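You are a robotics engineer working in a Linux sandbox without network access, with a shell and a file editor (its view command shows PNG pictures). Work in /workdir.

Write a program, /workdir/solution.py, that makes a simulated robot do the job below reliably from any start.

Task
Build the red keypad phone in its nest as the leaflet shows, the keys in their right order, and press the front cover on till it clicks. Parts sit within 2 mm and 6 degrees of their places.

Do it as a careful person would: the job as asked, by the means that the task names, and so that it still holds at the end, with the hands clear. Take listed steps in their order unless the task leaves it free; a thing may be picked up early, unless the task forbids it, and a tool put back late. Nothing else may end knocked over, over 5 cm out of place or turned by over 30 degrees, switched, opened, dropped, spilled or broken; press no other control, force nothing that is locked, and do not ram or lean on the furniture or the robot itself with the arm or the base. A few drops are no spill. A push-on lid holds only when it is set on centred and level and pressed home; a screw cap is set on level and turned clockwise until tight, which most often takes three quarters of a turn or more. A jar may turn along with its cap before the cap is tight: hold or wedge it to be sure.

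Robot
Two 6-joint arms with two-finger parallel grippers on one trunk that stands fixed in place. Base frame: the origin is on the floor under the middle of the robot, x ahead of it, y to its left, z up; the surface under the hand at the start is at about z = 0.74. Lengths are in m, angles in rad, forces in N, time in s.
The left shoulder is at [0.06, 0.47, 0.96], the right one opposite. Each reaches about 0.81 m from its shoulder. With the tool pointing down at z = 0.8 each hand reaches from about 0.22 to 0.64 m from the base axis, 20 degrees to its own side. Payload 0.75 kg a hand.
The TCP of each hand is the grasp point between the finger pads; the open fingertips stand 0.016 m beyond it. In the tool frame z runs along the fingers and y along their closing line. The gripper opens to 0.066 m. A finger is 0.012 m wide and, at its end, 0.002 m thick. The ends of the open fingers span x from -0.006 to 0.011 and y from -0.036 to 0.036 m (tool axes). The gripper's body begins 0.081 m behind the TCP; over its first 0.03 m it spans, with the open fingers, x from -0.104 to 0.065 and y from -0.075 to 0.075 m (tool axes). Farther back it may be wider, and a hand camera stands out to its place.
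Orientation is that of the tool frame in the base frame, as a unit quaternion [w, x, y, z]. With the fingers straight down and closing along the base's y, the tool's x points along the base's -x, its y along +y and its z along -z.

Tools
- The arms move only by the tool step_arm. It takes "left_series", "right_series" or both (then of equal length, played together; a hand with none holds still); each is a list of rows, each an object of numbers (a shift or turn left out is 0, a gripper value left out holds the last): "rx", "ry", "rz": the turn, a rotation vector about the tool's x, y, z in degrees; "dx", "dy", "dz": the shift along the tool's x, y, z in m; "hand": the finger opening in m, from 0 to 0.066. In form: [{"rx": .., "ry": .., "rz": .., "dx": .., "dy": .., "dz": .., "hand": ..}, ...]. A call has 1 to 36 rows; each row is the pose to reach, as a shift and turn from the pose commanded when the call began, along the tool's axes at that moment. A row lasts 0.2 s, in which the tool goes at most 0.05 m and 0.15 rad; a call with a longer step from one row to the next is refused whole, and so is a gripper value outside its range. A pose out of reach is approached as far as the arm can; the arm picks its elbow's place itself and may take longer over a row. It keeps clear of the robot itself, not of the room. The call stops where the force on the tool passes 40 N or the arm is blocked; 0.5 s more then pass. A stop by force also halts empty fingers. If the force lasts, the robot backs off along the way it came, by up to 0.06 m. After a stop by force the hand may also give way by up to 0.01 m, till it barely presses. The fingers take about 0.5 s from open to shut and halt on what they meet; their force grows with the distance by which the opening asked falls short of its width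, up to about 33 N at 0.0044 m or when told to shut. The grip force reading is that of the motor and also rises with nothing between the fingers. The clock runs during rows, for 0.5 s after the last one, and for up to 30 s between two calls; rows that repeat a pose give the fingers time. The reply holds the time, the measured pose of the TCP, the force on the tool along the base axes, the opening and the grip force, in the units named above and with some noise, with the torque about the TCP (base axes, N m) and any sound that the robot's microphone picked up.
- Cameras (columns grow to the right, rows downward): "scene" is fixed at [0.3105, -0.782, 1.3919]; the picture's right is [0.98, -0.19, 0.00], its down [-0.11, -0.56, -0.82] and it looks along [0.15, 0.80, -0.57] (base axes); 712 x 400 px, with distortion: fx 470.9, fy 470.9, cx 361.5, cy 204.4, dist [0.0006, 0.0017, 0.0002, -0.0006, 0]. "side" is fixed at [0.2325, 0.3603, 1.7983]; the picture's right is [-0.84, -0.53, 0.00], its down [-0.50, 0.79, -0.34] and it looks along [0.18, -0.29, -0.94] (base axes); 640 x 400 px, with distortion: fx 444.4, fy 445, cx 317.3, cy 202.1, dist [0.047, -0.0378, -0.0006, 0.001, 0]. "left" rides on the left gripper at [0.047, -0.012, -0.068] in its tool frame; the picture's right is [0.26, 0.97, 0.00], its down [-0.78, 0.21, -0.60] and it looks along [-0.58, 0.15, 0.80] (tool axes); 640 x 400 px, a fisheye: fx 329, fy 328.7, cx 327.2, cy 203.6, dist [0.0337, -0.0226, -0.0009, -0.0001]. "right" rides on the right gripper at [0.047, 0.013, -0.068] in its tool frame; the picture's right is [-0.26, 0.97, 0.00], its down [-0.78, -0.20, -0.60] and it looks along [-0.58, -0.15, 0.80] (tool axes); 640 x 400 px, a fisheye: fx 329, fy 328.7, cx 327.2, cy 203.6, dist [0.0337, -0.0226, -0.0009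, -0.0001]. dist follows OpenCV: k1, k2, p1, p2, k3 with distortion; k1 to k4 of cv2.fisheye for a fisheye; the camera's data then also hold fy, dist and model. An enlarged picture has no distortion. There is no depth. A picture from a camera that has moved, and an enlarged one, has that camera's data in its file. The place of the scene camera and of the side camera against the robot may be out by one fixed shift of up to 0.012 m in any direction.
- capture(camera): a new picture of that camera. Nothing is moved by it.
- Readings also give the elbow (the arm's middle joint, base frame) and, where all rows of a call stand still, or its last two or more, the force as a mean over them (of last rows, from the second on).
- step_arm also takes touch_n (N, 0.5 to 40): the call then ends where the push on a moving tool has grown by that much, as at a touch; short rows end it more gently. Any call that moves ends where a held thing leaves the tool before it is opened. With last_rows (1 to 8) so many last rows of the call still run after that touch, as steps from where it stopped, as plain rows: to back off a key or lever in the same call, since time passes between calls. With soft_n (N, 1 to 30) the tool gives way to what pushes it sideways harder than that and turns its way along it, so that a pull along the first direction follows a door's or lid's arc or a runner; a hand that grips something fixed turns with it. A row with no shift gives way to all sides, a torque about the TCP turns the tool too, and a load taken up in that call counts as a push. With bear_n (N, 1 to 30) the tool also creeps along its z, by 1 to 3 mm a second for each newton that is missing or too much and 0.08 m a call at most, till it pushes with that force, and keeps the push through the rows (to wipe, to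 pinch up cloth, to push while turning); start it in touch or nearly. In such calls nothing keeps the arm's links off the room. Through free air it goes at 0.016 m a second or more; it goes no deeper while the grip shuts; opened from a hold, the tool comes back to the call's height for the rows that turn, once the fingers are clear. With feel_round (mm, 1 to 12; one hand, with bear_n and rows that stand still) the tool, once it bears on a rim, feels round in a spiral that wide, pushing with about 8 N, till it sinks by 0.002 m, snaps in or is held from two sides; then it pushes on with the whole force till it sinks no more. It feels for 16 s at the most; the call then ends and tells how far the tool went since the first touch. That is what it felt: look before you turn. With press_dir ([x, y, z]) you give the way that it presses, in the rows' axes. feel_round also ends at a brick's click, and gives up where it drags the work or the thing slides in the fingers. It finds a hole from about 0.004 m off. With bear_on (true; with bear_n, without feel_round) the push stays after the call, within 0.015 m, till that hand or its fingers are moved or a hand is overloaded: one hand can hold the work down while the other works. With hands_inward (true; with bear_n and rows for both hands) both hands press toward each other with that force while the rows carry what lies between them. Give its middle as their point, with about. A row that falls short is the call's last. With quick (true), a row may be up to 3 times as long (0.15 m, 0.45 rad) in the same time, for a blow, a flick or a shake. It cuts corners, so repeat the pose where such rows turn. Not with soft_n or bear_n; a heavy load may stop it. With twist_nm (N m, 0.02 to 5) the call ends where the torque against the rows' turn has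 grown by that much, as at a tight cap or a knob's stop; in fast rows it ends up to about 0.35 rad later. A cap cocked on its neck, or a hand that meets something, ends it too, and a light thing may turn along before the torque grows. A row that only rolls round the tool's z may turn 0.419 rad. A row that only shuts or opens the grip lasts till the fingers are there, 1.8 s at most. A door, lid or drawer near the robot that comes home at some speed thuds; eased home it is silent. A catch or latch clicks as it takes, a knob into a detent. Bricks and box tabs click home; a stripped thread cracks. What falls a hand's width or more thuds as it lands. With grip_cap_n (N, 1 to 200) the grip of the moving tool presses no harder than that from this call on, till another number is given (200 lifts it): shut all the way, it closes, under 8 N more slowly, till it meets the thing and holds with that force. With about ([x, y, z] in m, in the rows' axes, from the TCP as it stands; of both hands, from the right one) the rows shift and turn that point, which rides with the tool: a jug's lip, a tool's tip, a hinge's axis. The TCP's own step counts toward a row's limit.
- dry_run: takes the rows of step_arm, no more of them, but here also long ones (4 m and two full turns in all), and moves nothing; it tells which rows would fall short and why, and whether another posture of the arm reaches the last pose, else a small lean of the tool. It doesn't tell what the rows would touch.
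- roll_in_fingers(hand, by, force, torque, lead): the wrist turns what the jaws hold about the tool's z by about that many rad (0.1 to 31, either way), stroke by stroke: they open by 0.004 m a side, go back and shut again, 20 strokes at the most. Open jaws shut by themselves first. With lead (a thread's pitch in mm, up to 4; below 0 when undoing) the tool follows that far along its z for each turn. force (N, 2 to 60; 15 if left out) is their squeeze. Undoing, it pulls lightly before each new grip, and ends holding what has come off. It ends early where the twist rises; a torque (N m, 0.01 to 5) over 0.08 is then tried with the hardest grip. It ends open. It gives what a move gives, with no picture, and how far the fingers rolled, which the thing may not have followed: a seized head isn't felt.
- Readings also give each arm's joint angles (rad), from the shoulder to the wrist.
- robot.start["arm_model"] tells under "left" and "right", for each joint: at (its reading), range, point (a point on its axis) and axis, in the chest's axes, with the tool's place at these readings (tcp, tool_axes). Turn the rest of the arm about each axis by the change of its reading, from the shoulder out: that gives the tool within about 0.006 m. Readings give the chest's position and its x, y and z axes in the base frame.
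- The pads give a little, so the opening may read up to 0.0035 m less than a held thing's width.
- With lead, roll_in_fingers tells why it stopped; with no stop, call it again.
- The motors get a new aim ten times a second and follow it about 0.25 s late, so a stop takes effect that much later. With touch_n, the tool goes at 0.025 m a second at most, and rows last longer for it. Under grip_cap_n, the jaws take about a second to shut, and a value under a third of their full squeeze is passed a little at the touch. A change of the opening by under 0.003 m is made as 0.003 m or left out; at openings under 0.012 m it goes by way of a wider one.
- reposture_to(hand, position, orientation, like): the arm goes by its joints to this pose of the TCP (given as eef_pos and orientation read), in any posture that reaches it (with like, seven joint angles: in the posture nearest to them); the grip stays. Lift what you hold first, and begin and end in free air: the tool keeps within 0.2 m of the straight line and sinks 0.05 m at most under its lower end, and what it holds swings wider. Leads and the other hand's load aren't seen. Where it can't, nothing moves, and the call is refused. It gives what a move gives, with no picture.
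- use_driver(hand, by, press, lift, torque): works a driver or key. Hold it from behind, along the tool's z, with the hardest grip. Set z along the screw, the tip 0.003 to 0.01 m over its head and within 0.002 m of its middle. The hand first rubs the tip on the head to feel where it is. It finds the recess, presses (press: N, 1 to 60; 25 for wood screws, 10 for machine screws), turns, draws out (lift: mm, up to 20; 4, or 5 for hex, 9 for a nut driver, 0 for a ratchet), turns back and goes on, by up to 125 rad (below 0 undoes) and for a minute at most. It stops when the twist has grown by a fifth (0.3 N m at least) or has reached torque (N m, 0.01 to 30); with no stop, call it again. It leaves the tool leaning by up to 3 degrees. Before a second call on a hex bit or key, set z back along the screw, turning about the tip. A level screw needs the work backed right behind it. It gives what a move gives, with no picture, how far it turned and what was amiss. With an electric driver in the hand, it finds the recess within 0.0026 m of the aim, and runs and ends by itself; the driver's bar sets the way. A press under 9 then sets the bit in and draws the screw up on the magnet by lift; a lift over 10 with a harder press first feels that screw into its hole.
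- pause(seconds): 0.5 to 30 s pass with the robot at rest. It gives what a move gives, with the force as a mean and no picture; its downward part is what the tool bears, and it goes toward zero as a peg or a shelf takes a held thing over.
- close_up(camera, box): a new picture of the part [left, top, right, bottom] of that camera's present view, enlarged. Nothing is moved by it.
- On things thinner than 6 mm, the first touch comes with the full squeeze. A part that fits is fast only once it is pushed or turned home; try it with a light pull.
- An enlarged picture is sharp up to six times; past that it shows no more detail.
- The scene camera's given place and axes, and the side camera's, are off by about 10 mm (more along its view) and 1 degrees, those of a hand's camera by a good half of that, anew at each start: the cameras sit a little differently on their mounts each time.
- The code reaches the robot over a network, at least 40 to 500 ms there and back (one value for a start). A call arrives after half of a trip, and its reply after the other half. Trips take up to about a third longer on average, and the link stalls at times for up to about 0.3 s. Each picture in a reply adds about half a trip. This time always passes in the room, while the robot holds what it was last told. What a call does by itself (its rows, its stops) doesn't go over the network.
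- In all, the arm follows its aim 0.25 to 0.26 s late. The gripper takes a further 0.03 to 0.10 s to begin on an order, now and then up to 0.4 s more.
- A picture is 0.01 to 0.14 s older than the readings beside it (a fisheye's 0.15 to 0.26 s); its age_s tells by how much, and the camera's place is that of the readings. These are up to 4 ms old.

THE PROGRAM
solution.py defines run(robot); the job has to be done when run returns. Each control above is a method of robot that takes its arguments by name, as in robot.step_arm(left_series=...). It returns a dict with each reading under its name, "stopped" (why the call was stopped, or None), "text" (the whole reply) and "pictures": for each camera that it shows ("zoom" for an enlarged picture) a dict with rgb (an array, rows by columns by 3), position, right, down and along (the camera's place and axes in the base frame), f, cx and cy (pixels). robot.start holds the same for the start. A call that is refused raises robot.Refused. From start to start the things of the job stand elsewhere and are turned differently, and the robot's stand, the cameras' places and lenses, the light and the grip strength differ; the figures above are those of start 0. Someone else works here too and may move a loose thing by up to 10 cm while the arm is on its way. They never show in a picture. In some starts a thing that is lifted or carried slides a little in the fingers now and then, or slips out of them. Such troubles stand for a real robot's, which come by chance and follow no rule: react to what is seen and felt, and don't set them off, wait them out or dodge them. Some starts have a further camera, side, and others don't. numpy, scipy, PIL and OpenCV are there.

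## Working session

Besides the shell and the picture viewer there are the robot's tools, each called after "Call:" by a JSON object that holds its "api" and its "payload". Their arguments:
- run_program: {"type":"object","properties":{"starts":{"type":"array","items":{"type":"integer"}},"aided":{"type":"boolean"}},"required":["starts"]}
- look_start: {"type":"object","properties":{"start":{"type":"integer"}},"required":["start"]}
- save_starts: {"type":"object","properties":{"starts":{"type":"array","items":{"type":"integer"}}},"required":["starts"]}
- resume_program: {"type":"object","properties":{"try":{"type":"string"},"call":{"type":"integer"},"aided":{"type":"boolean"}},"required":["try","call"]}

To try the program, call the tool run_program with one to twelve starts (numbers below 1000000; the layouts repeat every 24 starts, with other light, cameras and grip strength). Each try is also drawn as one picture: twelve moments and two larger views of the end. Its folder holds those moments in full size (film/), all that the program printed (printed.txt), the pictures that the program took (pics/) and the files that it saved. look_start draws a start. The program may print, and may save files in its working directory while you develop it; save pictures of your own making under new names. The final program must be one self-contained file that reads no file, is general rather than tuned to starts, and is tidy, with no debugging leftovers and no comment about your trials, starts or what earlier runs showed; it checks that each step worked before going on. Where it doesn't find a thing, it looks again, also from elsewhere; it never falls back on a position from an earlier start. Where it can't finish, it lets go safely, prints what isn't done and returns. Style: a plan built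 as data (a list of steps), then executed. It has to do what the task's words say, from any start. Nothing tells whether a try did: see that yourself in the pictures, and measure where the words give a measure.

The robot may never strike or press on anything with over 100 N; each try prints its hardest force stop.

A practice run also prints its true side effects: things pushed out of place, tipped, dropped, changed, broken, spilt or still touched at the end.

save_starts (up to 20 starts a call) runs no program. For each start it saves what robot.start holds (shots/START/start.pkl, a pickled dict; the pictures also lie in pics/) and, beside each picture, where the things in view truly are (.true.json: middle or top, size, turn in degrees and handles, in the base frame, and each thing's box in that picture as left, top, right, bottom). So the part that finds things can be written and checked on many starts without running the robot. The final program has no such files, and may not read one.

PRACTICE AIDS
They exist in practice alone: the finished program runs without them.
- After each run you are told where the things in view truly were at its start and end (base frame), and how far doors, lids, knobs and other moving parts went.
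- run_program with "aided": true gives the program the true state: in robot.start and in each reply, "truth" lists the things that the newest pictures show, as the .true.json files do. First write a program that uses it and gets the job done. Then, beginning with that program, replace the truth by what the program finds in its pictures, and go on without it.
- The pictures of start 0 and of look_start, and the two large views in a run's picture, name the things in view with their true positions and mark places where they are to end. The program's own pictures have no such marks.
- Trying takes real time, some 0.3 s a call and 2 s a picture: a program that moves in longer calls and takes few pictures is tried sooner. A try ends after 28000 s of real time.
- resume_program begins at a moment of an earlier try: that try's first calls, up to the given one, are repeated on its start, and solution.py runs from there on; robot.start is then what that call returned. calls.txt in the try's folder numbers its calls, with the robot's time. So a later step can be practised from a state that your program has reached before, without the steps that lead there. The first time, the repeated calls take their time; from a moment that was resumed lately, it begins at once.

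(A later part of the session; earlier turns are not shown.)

```bash
cd /workdir/src; sed -n 1,330p 3_vision.py
```

```text
# ---------------------------------------------------------------- fitting shapes to pictures

OVERSAMPLE = 2
NEAREST = 0.004
HIDDEN = 1
PROFILE = 5
REACH = 4
PROFILE_WEIGHTS = np.exp(-0.5 * (np.arange(-PROFILE, PROFILE + 1) / 2.2) ** 2).astype(np.float32)


class Picture:
    """A pinhole picture, the pose of its camera and the shapes that hide a part of it."""

    def __init__(self, rgb, focal, centre, camera, hiding=()):
        self.rgb, self.focal, self.centre, self.camera, self.hiding = rgb, focal, centre, camera, hiding
        self.size = np.array(rgb.shape[1::-1])
        self.hues = None

    def move(self, frame):
        self.camera, self.hiding = frame @ self.camera, [(shape, frame @ place) for shape, place in self.hiding]

    def project(self, seen):
        """The pixels of points given in the camera's frame."""
        return seen[..., :2] / np.maximum(seen[..., 2:], NEAREST) * self.focal + self.centre

    def pixels(self, points):
        return self.project(carry(inverse(self.camera), points))

    def shows(self, pixels, margin=0):
        return ((pixels >= margin) & (pixels <= self.size - 1 - margin)).all(axis=-1)

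    def scale_at(self, point):
        """Pixels per metre at a point."""
        return self.focal / max(carry(inverse(self.camera), point)[2], NEAREST)

    def cut_out(self, points, reduction):
        """The part of the picture about these points, made smaller."""
        pixels, margin = self.pixels(points), 20 * reduction
        low = np.clip(pixels.min(axis=0) - margin, 0, self.size - 2 * reduction).astype(int)
        high = np.clip(pixels.max(axis=0) + margin, low + 2 * reduction, self.size).astype(int)
        size = (high - low) // reduction
        high = low + size * reduction
        rgb = cv2.resize(self.rgb[low[1]:high[1], low[0]:high[0]], tuple(size), interpolation=cv2.INTER_AREA)
        return Picture(cv2.GaussianBlur(rgb.astype(np.float32), (0, 0), 0.6), self.focal / reduction,
                       (self.centre - low + 0.5) / reduction - 0.5, self.camera, self.hiding)


def normals_of(quads):
    normals = np.cross(quads[:, 1] - quads[:, 0], quads[:, 3] - quads[:, 0])
    return normals / (np.linalg.norm(normals, axis=1, keepdims=True) + 1e-18)


def facing(quads, eye):
    return ((eye - quads[:, 0]) * normals_of(quads)).sum(axis=1) > 0


def in_front(loop):
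    """What is left of a loop of points before the camera."""
    if loop[:, 2].min() >= NEAREST:
        return loop
    kept = []
    for a, b in zip(loop, np.roll(loop, -1, 0)):
        if a[2] >= NEAREST:
            kept.append(a)
        if (a[2] >= NEAREST) != (b[2] >= NEAREST):
            kept.append(a + (b - a) * (NEAREST - a[2]) / (b[2] - a[2]))
    return np.reshape(kept, (-1, 3))


def paint(canvas, picture, shape, place, first, plain=False):
    """Paint the numbers of a shape's faces from far to near: two for each slab, for light and for shade."""
    seen = inverse(picture.camera) @ place
    eye = inverse(seen)[:3, 3]

    def grid(points):
        return np.round(np.clip((picture.project(points) + 0.5) * OVERSAMPLE - 0.5, -3e4, 3e4) * 16).astype(np.int32)

    def loops_of(rings):
        return [loop for loop in (grid(in_front(carry(seen, ring))) for ring in rings) if len(loop)]

    faces = []
    for index, (slab, (under, over)) in enumerate(zip(shape.slabs, shape.caps)):
        if eye[2] > slab.top * MM:
            faces.append((slab.top * MM - eye[2], index, 2 * index + (place[2, 2] < 0.5), loops_of(over)))
        elif eye[2] < slab.bottom * MM < slab.top * MM:
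            faces.append((eye[2] - slab.bottom * MM, -index, 2 * index + (place[2, 2] > -0.5), loops_of(under)))
    front = facing(shape.pieces, eye)
    pieces = shape.pieces[front]
    numbers = 2 * shape.piece_slab[front] + (normals_of(pieces) @ place[2, :3] < 0.75)
    away, quads = (pieces.mean(axis=1) - eye).round(7), carry(seen, pieces)
    faces += [(-abs(step[2]), -np.hypot(step[0], step[1]), number, loops_of([piece]) if near else [drawn])
              for step, number, piece, drawn, near in zip(away, numbers, pieces, grid(quads),
                                                          quads[..., 2].min(axis=1) < NEAREST)]
    for _, _, number, loops in sorted(faces, key=lambda face: face[:2]):
        if loops:
            cv2.fillPoly(canvas, loops, int(first if plain else first + number), cv2.LINE_8, 4)


def render(picture, scene):
    """The face numbers that (shape, pose) pairs give, their colours, and the last shape's first number."""
    canvas = np.zeros(picture.size[::-1] * OVERSAMPLE, np.uint16)
    colours, first = [np.array([COLOURS["mat"], COLOURS["dark"]], np.float32)], 0
    for shape, place in scene:
        first = sum(map(len, colours))
        paint(canvas, picture, shape, place, first)
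        colours.append(shape.colours)
    for shape, place in picture.hiding:
        paint(canvas, picture, shape, place, HIDDEN, plain=True)
    return canvas, np.vstack(colours), first


def face_at(canvas, pixels):
    index = np.round((pixels + 0.5) * OVERSAMPLE - 0.5).astype(int)
    return canvas[np.clip(index[..., 1], 0, canvas.shape[0] - 1),
                  np.clip(index[..., 0], 0, canvas.shape[1] - 1)].astype(int)


def edge_points(picture, shape, place, canvas, first):
    """Points along the visible edges: in the shape, in the picture, their normals and their trust."""
    seen = inverse(picture.camera) @ place
    eye, walls = inverse(seen)[:3, 3], shape.walls
    tall = walls[:, 3, 2] > walls[:, 0, 2]
    front = facing(walls, eye)
    starts = np.vstack([walls[:, 3], walls[:, 0], walls[:, 0]])
    ends = np.vstack([walls[:, 2], walls[:, 1], walls[:, 3]])
    trust = np.tile(shape.wall_trust, 3) * np.concatenate([
        front | (eye[2] > walls[:, 3, 2]), tall & (front | (eye[2] < walls[:, 0, 2])),
        tall & (front != front[shape.previous_wall])])
    seen_starts, seen_ends = carry(seen, starts), carry(seen, ends)
    lines = picture.project(seen_ends) - picture.project(seen_starts)
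    lengths = np.linalg.norm(lines, axis=1)
    usable = np.minimum(lengths, 1500) * (trust > 0) * (np.minimum(seen_starts[:, 2], seen_ends[:, 2]) > 0.01)
    run = np.cumsum(usable)
    spacing = np.clip(run[-1] / 600, 2.5, 7)
    marks = np.arange(spacing / 2, run[-1], spacing)
    edge = np.searchsorted(run, marks)
    points = ends[edge] + (starts[edge] - ends[edge]) * ((run[edge] - marks) / usable[edge])[:, None]
    pixels = picture.project(carry(seen, points))
    normals = lines[edge, ::-1] * (1, -1) / lengths[edge, None]
    faces = face_at(canvas, pixels[:, None] + normals[:, None] * np.array([-1, 1, -3.5, 3.5])[:, None])
    own = (faces[:, :2] - first) // 2 == np.tile(shape.wall_slab, 3)[edge, None]
    keep = (faces[:, 0] != faces[:, 1]) & own.any(axis=1) & (faces != HIDDEN).all(axis=1) & picture.shows(pixels, 4)
    return points[keep], pixels[keep], normals[keep], trust[edge][keep] * spacing / 6


@dataclass
class Edges:
    """Points of a shape, each with the line in the picture on which it was found."""
    points: np.ndarray
    normals: np.ndarray
    offsets: np.ndarray
    weights: np.ndarray
    sought: float

    def misses(self, picture, place):
        """How many pixels each point is off its line, and how that changes with a twist of the shape."""
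        seen = inverse(picture.camera) @ place
        points = carry(seen, self.points)
        inward = -(self.normals * points[:, :2]).sum(axis=1) / points[:, 2]
        slopes = np.column_stack([self.normals, inward]) * (picture.focal / points[:, 2:]) @ seen[:3, :3]
        return ((self.normals * picture.project(points)).sum(axis=1) - self.offsets,
                np.hstack([slopes, np.cross(self.points, slopes)]))


def find_edges(picture, shape, place, behind):
    """Search across each edge for the change of colour that the rendering has there."""
    canvas, colours, first = render(picture, [*behind, (shape, place)])
    points, pixels, normals, trust = edge_points(picture, shape, place, canvas, first)
    if len(points) < 8:
        return None

    def across(steps):
        return pixels[:, None] + normals[:, None] * steps[:, None]

    wanted = colours[face_at(canvas, across(np.arange(-4 * (PROFILE + 3), 4 * (PROFILE + 3) + 1) / 4))]
    wanted = cv2.GaussianBlur(wanted, (0, 1), sigmaX=3.6, sigmaY=0.01)[:, ::4]
    wanted = (wanted[:, 2:] - wanted[:, :-2])[:, 2:-2]
    line, along = across(np.arange(-PROFILE - REACH - 1, PROFILE + REACH + 2)), normals[:, None, ::-1] * (-1, 1)
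    found = sum(cv2.remap(picture.rgb, (line + step * along).astype(np.float32), None, cv2.INTER_LINEAR,
                          borderMode=cv2.BORDER_REPLICATE) for step in (-1.3, 0, 1.3)) / 3
    found = np.lib.stride_tricks.sliding_window_view(found[:, 2:] - found[:, :-2], 2 * PROFILE + 1, axis=1)
    strength = np.einsum("nkc,nkc,k->n", wanted, wanted, PROFILE_WEIGHTS)[:, None] + 1e-6
    likeness = np.einsum("ndck,nkc->nd", found, wanted * PROFILE_WEIGHTS[:, None]) / np.sqrt(
        strength * (np.einsum("ndck,ndck,k->nd", found, found, PROFILE_WEIGHTS) + 60 + 0.02 * strength))
    steps = np.arange(-REACH, REACH + 1)
    best = np.argmax((likeness - 0.12 * (steps / REACH) ** 2)[:, 1:-1], axis=1) + 1
    before, peak, after = (likeness[np.arange(len(best)), best + k] for k in (-1, 0, 1))
    shift = steps[best] + np.clip(0.5 * (before - after) / np.minimum(before - 2 * peak + after, -1e-6), -1, 1)
    sought = trust * np.clip(np.sqrt(strength[:, 0]) / 60, 0, 1)
    sure = np.clip((peak - 0.45) / 0.35, 0, 1) * (peak >= np.maximum(before, after) - 0.03)
    return Edges(points, normals, (normals * pixels).sum(axis=1) + shift, sought * sure, sought.sum())


def spread(shift, angle):
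    """The covariance of a pose with so much doubt in its position and its turn."""
    return np.diag(np.concatenate([np.broadcast_to(shift, 3), np.broadcast_to(angle, 3)]) ** 2)


@dataclass
class Estimate:
    """A pose, its covariance in its own axes, and the share of the edges that bore it out."""
    pose: np.ndarray
    covariance: np.ndarray
    score: float = 0.0

    def moved(self, frame):
        return Estimate(frame @ self.pose, self.covariance, self.score)

    def loosened(self, shift, angle):
        return Estimate(self.pose, self.covariance + spread(shift, angle), self.score)


def fused(first, second):
    """Two independent estimates of one pose, taken together."""
    gain = first.covariance @ np.linalg.inv(first.covariance + second.covariance)
    return Estimate(first.pose @ twist(gain @ difference(first.pose, second.pose)),
                    first.covariance - gain @ first.covariance, min(first.score, second.score))


CAMERA_DOUBT = spread(0.25 * MM, 0.15 * DEG)
NO_DOUBT = spread(0.01 * MM, 0.01 * DEG)
FINEST_SCALE = 4 / MM


def reductions_for(picture, shape, guess, finest):
    """From the coarsest picture that the guess needs down to the finest."""
    scale = picture.scale_at(carry(guess.pose, shape.middle))
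    doubt = np.sqrt(np.diag(guess.covariance))
    blur = (doubt[:3].max() + doubt[3:].max() * shape.radius * 0.5) * scale
    coarsest = min(blur / 1.5, np.sort(shape.size)[1] * scale / 7)
    levels = [level for level in (16, 11, 8, 5, 3, 2, 1) if finest < level <= coarsest]
    return levels + [finest, finest]


def fit(picture, shape, guess, behind=(), camera_doubt=CAMERA_DOUBT, finest=1, start=None):
    """What is known of a shape's pose once this picture is added to the guess."""
    start = start or guess
    place = start.pose
    finest = max(finest, int(picture.scale_at(carry(place, shape.middle)) / FINEST_SCALE))
    pull = np.linalg.inv(guess.covariance + camera_doubt)
    for reduction in reductions_for(picture, shape, start, finest):
        part = picture.cut_out(carry(place, shape.walls.reshape(-1, 3)), reduction)
        edges = find_edges(part, shape, place, behind)
        if edges is None and reduction == finest:
            return Estimate(guess.pose, guess.covariance)
        if edges is None:
            continue
        for tolerance in (2.0, 2.0, 1.2, 1.0, 0.8):
            misses, slopes = edges.misses(part, place)
            weights = edges.weights / (1 + (misses / tolerance) ** 2) ** 2
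            information = slopes.T @ (slopes * weights[:, None])
            gradient = slopes.T @ (weights * misses)
            last = place
            place = place @ twist(-np.linalg.solve(information + pull, gradient + pull @ difference(guess.pose, place)))
    score = (edges.weights * np.exp(-0.5 * misses ** 2)).sum() / max(edges.sought, 8.0)
    ray = unit(carry(inverse(place), picture.camera[:3, 3]))
    depth_doubt = picture.focal / picture.scale_at(place[:3, 3]) * 0.08 * MM / shape.radius
    doubt = camera_doubt + np.pad(np.outer(ray, ray) * depth_doubt ** 2, (0, 3))
    damping = np.linalg.inv(np.eye(6) + information @ doubt)
    prior = np.linalg.inv(guess.covariance)
    covariance = np.linalg.inv(damping @ information + prior)
    step = -covariance @ (damping @ gradient + prior @ difference(guess.pose, last))
    return Estimate(last @ twist(step), covariance, score)


# ---------------------------------------------------------------- searching pictures for shapes

HUES = {"mat": (-0.46, -0.245), "white": (-0.01, 0.02), "red": (0.52, 0.26), "green": (-0.42, 0.06),
        "blue": (-0.21, -0.47), "yellow": (0.12, 0.42), "dark": (-0.07, -0.06)}
MAT, WHITE, DARK = (list(HUES).index(name) for name in ("mat", "white", "dark"))
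INK = len(HUES)
FACES = {"top": np.eye(3), "near side": about_x(-np.pi / 2), "far side": about_x(np.pi / 2), "foot": about_x(np.pi)}
CHANCE = np.random.default_rng(1)


def hue_of(rgb):
    """The number of the nearest hue, for colours as they are in neutral light."""
    rgb = np.asarray(rgb, np.float32)
    light = rgb.max(axis=-1)
    red = (rgb[..., 0] - rgb[..., 1]) / (light + 30)
    yellow = ((rgb[..., 0] + rgb[..., 1]) / 2 - rgb[..., 2]) / (light + 30)
    hue = np.argmin([(red - a) ** 2 + (yellow - b) ** 2 for a, b in HUES.values()], axis=0)
    return np.where((hue == WHITE) | (hue == DARK), np.where(light > 112, WHITE, DARK),
                    np.where(light < 45, DARK, hue)).astype(np.uint8)


HUE_TABLE = hue_of(np.moveaxis(np.mgrid[2:256:4, 2:256:4, 2:256:4], 0, -1))


def hues_in(picture):
    """The hue of each pixel, with the light judged by the colour of the mat."""
    if picture.hues is None:
        red, green, blue = sample = picture.rgb[::4, ::4].reshape(-1, 3).T.astype(float)
        mat = (green > 1.5 * red) & (blue > 1.5 * red) & (np.abs(green - blue) < 0.2 * green) & (green > 60)
        gain = np.array(COLOURS["mat"]) / np.median(sample[:, mat], axis=1) if mat.mean() > 0.02 else np.ones(3)
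        rgb = cv2.GaussianBlur(picture.rgb, (3, 3), 0.6) * gain.astype(np.float32)
        picture.hues = HUE_TABLE[tuple(np.moveaxis(np.minimum(rgb, 255).astype(np.uint8) // 4, -1, 0))]
    return picture.hues


def hidden_in(picture):
    return render(picture, [])[0][::OVERSAMPLE, ::OVERSAMPLE] == HIDDEN


def with_ink(hues, rgb, scale):
    """The hues, with a spot of ink for each small dark mark that white encloses."""
    light, hues = np.uint8(rgb[..., 0]), hues.copy()
    brightest = cv2.dilate(light, np.ones((int(4 * MM * scale) | 1,) * 2, np.uint8))
    stats = cv2.connectedComponentsWithStats(np.uint8((light < 0.7 * brightest) | (brightest < 100)), connectivity=4)[2]
    for left, top, width, height, _ in stats[1:]:
        if 1.7 * MM < max(width, height) / scale < 7.5 * MM:
            cv2.circle(hues, (int(left + width // 2), int(top + height // 2)), int(3.2 * MM * scale), INK, -1)
    return hues


def hue_shares(hues, reduction):
    """How much of each hue there is about each pixel of a smaller picture."""
    return np.array([cv2.GaussianBlur(cv2.resize((hues == hue).astype(np.float32), None, fx=1 / reduction,
                                                 fy=1 / reduction, interpolation=cv2.INTER_AREA), (0, 0), 1.1)
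                     for hue in range(INK + 1)])


@functools.cache
def probes_of(shape, face):
    """Points on a face of the shape and round it, in groups by the hue to expect, with that hue's share."""
    extent = np.abs(FACES[face] @ shape.size)
    grain = float(np.clip(shape.radius / 14, 0.55 * MM, 3 * MM))
    count = 4 * (int(extent[:2].max() / grain) + 12)
```

```bash
cd /workdir/dev; cat a5.py; cat p4.py; cat lib.py; cat lg.sh; ls ../runs | tail -8
```

```text
from lib import *
run='025_start2'
get,M=pics(run); SEEN=pickle.load(open('/workdir/runs/%s/seen.pkl'%run,'rb'))
def D(a,b):
    d=difference(a,b); return '(%.2f %.2f %.2f|%.1f %.1f %.1f)'%(*(d[:3]*1e3),*(d[3:]/DEG))
ims=[];lab=[]
for st,name,ks in ((5,'earpiece',(119,120,121,122,123)),(6,'display',(134,135,136)),(7,'key frame',(147,156)),(8,'call row',(173,174,175,176,177,182,183,184,185,186))):
    w=state(run+'/state_%d.pkl'%st)
    for nominal in (1,):
        if nominal:
            names=list(w.seated); w.seated={}
            for n in names: w.seated[n]=w.seat_of(n)
            w.phone=w.phone_without()
        sup=SEATS[name].support
        for k in ks:
            p=get(k); c=[s[2] for s in SEEN if s[0]==k and s[1]==name]
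            if not c: continue
            held=c[-1]
            sh=w.shift_in(p,(SHAPES[name],held))
            v=copy.copy(p); v.hiding=[(SHAPES[name],held),*p.hiding]
            e0=fit(v,w.phone,Estimate(sh@w.nest,NO_DOUBT),camera_doubt=NO_DOUBT)
            e=fit(v,SHAPES[sup],Estimate(sh@w.seated[sup],spread(np.array([1,1,0.7])*MM,np.array([0.3,0.3,1])*DEG)),[(w.phone_without(sup),sh@w.nest)],NO_DOUBT)
            s=w.seat_of(name); s2=e.pose@inverse(w.seated[sup])@s
            h=fit(p,SHAPES[name],Estimate(held,spread(0.7*MM,2*DEG)),[(w.phone,sh@w.nest)],NO_DOUBT)
            print(k,name[:5],'phone',D(s,sh@s),'%.2f'%e0.score,'sup',D(s,s2),'%.2f'%e.score,'held',D(held,h.pose),'%.2f'%h.score)
            if k in(120,135,174,183):
                q=zoom(p,SHAPES[name],held,600,0.012); q.hiding=p.hiding
                ims.append(cv2.resize(draw(q,[(w.phone_without(sup),sh@w.nest),(SHAPES[sup],e.pose),(SHAPES[name],h.pose)]),(800,800),interpolation=cv2.INTER_AREA)); lab.append(str(k))
sheet(ims,2,lab)
from lib import *
def mv(m):
    h=m.grasp.hold
    return '%s%s%s c%.0f w%.0f o%.0f l%.0f tip%s'%(m.arm.side[0],'' if m.grasp.square is None else '~','>seat' if m.to_seat else '>'+face_up(m.target)+' t%.0f'%(tilt_of(m.target)/DEG),m.cost,m.grasp.width*1e3,m.opening*1e3,np.degrees(np.arcsin(h[2,0])),np.round(carry(h,TIP)*1e3).astype(int))
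def plan(w,name,src):
    t=time.time()
    try: r=mv(Planner(w,SEATS[name]).best_move(src,[]))
    except Trouble as e: r='FAIL %s'%e
    print('  %-10s t%2.0f'%(name,tilt_of(src)/DEG),r,'%.0fs'%(time.time()-t))
for a in sys.argv[1:]:
    run,names=(a.split(':')+[''])[:2]; print(run)
    if run.startswith('023'):
        w=state(run+'/state_99.pkl')
        for st in PLAN:
            if not isinstance(st,Seat): continue
            if not names or st.part in names.split(','): plan(w,st.part,w.loose[st.part][0].pose)
            w.note_seated(st.part,Estimate(w.seat_of(st.part),NO_DOUBT))
    else:
        S=pickle.load(open('../runs/%s/seen.pkl'%run,'rb'))
        for name in names.split(','):
            w=state(run+'/state_%d.pkl'%PLAN.index(SEATS[name])); plan(w,name,[q for j,n,q in S if n==name][0])
import glob,sys,json,pickle,time,os
for f in sorted(glob.glob('/workdir/src/*.py')): exec(compile(open(f).read(),f,'exec'))
np.set_printoptions(linewidth=200,suppress=True,precision=2)
def load(path):
    p=json.load(open(path[:-4]+'.json'))
    return Picture(cv2.imread(path)[...,::-1].copy(),p['f'],np.array([p['cx'],p['cy']]),pose(turn(turn_vector(np.array([p['right'],p['down'],p['along']]).T)),p['position']))
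def draw(pic,scene,size=None):
    ids,lut,_=render(pic,scene); im=cv2.resize(np.uint8(pic.rgb),None,fx=2,fy=2,interpolation=cv2.INTER_CUBIC)
    e=(ids!=np.roll(ids,1,0))|(ids!=np.roll(ids,1,1))
    if size and size<600: e=e|np.roll(e,1,0)|np.roll(e,1,1)
    im[e]=(255,0,255)
    return im if size is None else cv2.resize(im,(size,size*im.shape[0]//im.shape[1]),interpolation=cv2.INTER_AREA)
def save(im,path='/workdir/dev/v.png'): cv2.imwrite(path,np.ascontiguousarray(np.uint8(im)[...,::-1]))
def sheet(ims,cols,labels=None):
    h=max(i.shape[0] for i in ims); w=max(i.shape[1] for i in ims); W=np.zeros(((len(ims)+cols-1)//cols*h,cols*w,3),np.uint8)
    for k,i in enumerate(ims):
        W[k//cols*h:k//cols*h+i.shape[0],k%cols*w:k%cols*w+i.shape[1]]=i
        if labels: 
            for c,t in(((0,0,0),3),((255,255,0),1)): cv2.putText(W,labels[k],(k%cols*w+3,k//cols*h+14),0,0.45,c,t)
    save(W)
TRUE={'red back shell':'back shell','white battery':'battery','ringer speaker':'speaker','vibration motor':'motor','motor':'motor','earpiece':'earpiece','keypad board':'board','key frame':'key frame','small display':'display','red front cover':'front cover','call key row':'call row','key row one to three':'row 123','key row four to six':'row 456','key row seven to nine':'row 789','star key row':'row *0#'}
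class Same:
    posed=staticmethod(lambda p:p)
def pics(run):
    d='/workdir/runs/'+run; M=pickle.load(open(d+'/meta.pkl','rb')); F=sorted(glob.glob(d+'/pics/*_zoom.png'),key=lambda f:int(os.path.basename(f).split('_')[0]))
    def get(i):
        m=M[i]; p=Picture(cv2.imread(F[i])[...,::-1].copy(),m['focal'],m['centre'],m['camera'],[(fingers_shape(m['opening'],0,65,0.5),m['tool'])]); p.meta=m; p.number=i; p.arm=Same; return p
    return get,M
class FakeRobot:
    def __init__(s): s.start=pickle.load(open('/workdir/shots/0/start.pkl','rb'))
def state(path):
    src=open('/workdir/dev/hook.py').read(); g=dict(globals()); g['G']={}
    exec(src[src.index('def load_state'):src.index('def carry_out')],g); return g['load_state'](FakeRobot(),'/workdir/runs/'+path)
def P(p): return '[%.1f %.1f %.1f|y%.1f t%.1f]'%(*(p[:3,3]*1e3),yaw_of(p)/DEG,tilt_of(p)/DEG)
def zoom(p,sh,pl,size=400,m=0.002):
    c=p.pixels(carry(pl,sh.middle)); r=int(p.scale_at(pl[:3,3])*(sh.radius*1.0+m)); z=size/2/r
    return Picture(cv2.warpAffine(p.rgb,np.array([[z,0,size/2-z*c[0]],[0,z,size/2-z*c[1]]]),(size,size),flags=cv2.INTER_CUBIC),p.focal*z,(p.centre-c)*z+size/2,p.camera,())
def show(p,sh,pl,size=400,m=0.004,plain=False): return cv2.resize(draw(zoom(p,sh,pl,size,m),[] if plain else [(sh,pl)]),(size,size),interpolation=cv2.INTER_AREA)
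def survey_pics(run,w):
    get,M=pics(run); last=int([l for l in open('/workdir/runs/%s/log.txt'%run) if 'survey pic' in l][0].split('pic')[1].split()[0])
    first=max(i for i,m in enumerate(M) if m['by']=='calibrate')+8
    return [get(i) for i in range(first,last+1)]
#!/bin/bash
# lg.sh run from to : compact log between plan steps
awk -v a=$2 -v b=$3 '/=====/{k=$4} k!="" && k>=a && k<=b' /workdir/runs/$1/log.txt | cut -c1-4,12- | sed -e 's/  */ /g' -e 's/\[ /[/g' -e 's/ cpu [0-9.]*//' -e 's/ tool tilt/ tt/' -e 's/ pic / /' -e 's/ q \[.*//' -e 's/; the commanded.*//' -e 's/\([0-9]\.[0-9]\)[0-9]\([ |)]\)/\1\2/g' | grep -v 'grip 66.0\|grip .* F 0\.\| > p\| > rec'
024_start2
024_start6
025_start0
025_start1
025_start12
025_start2
025_start6
025_start9
```

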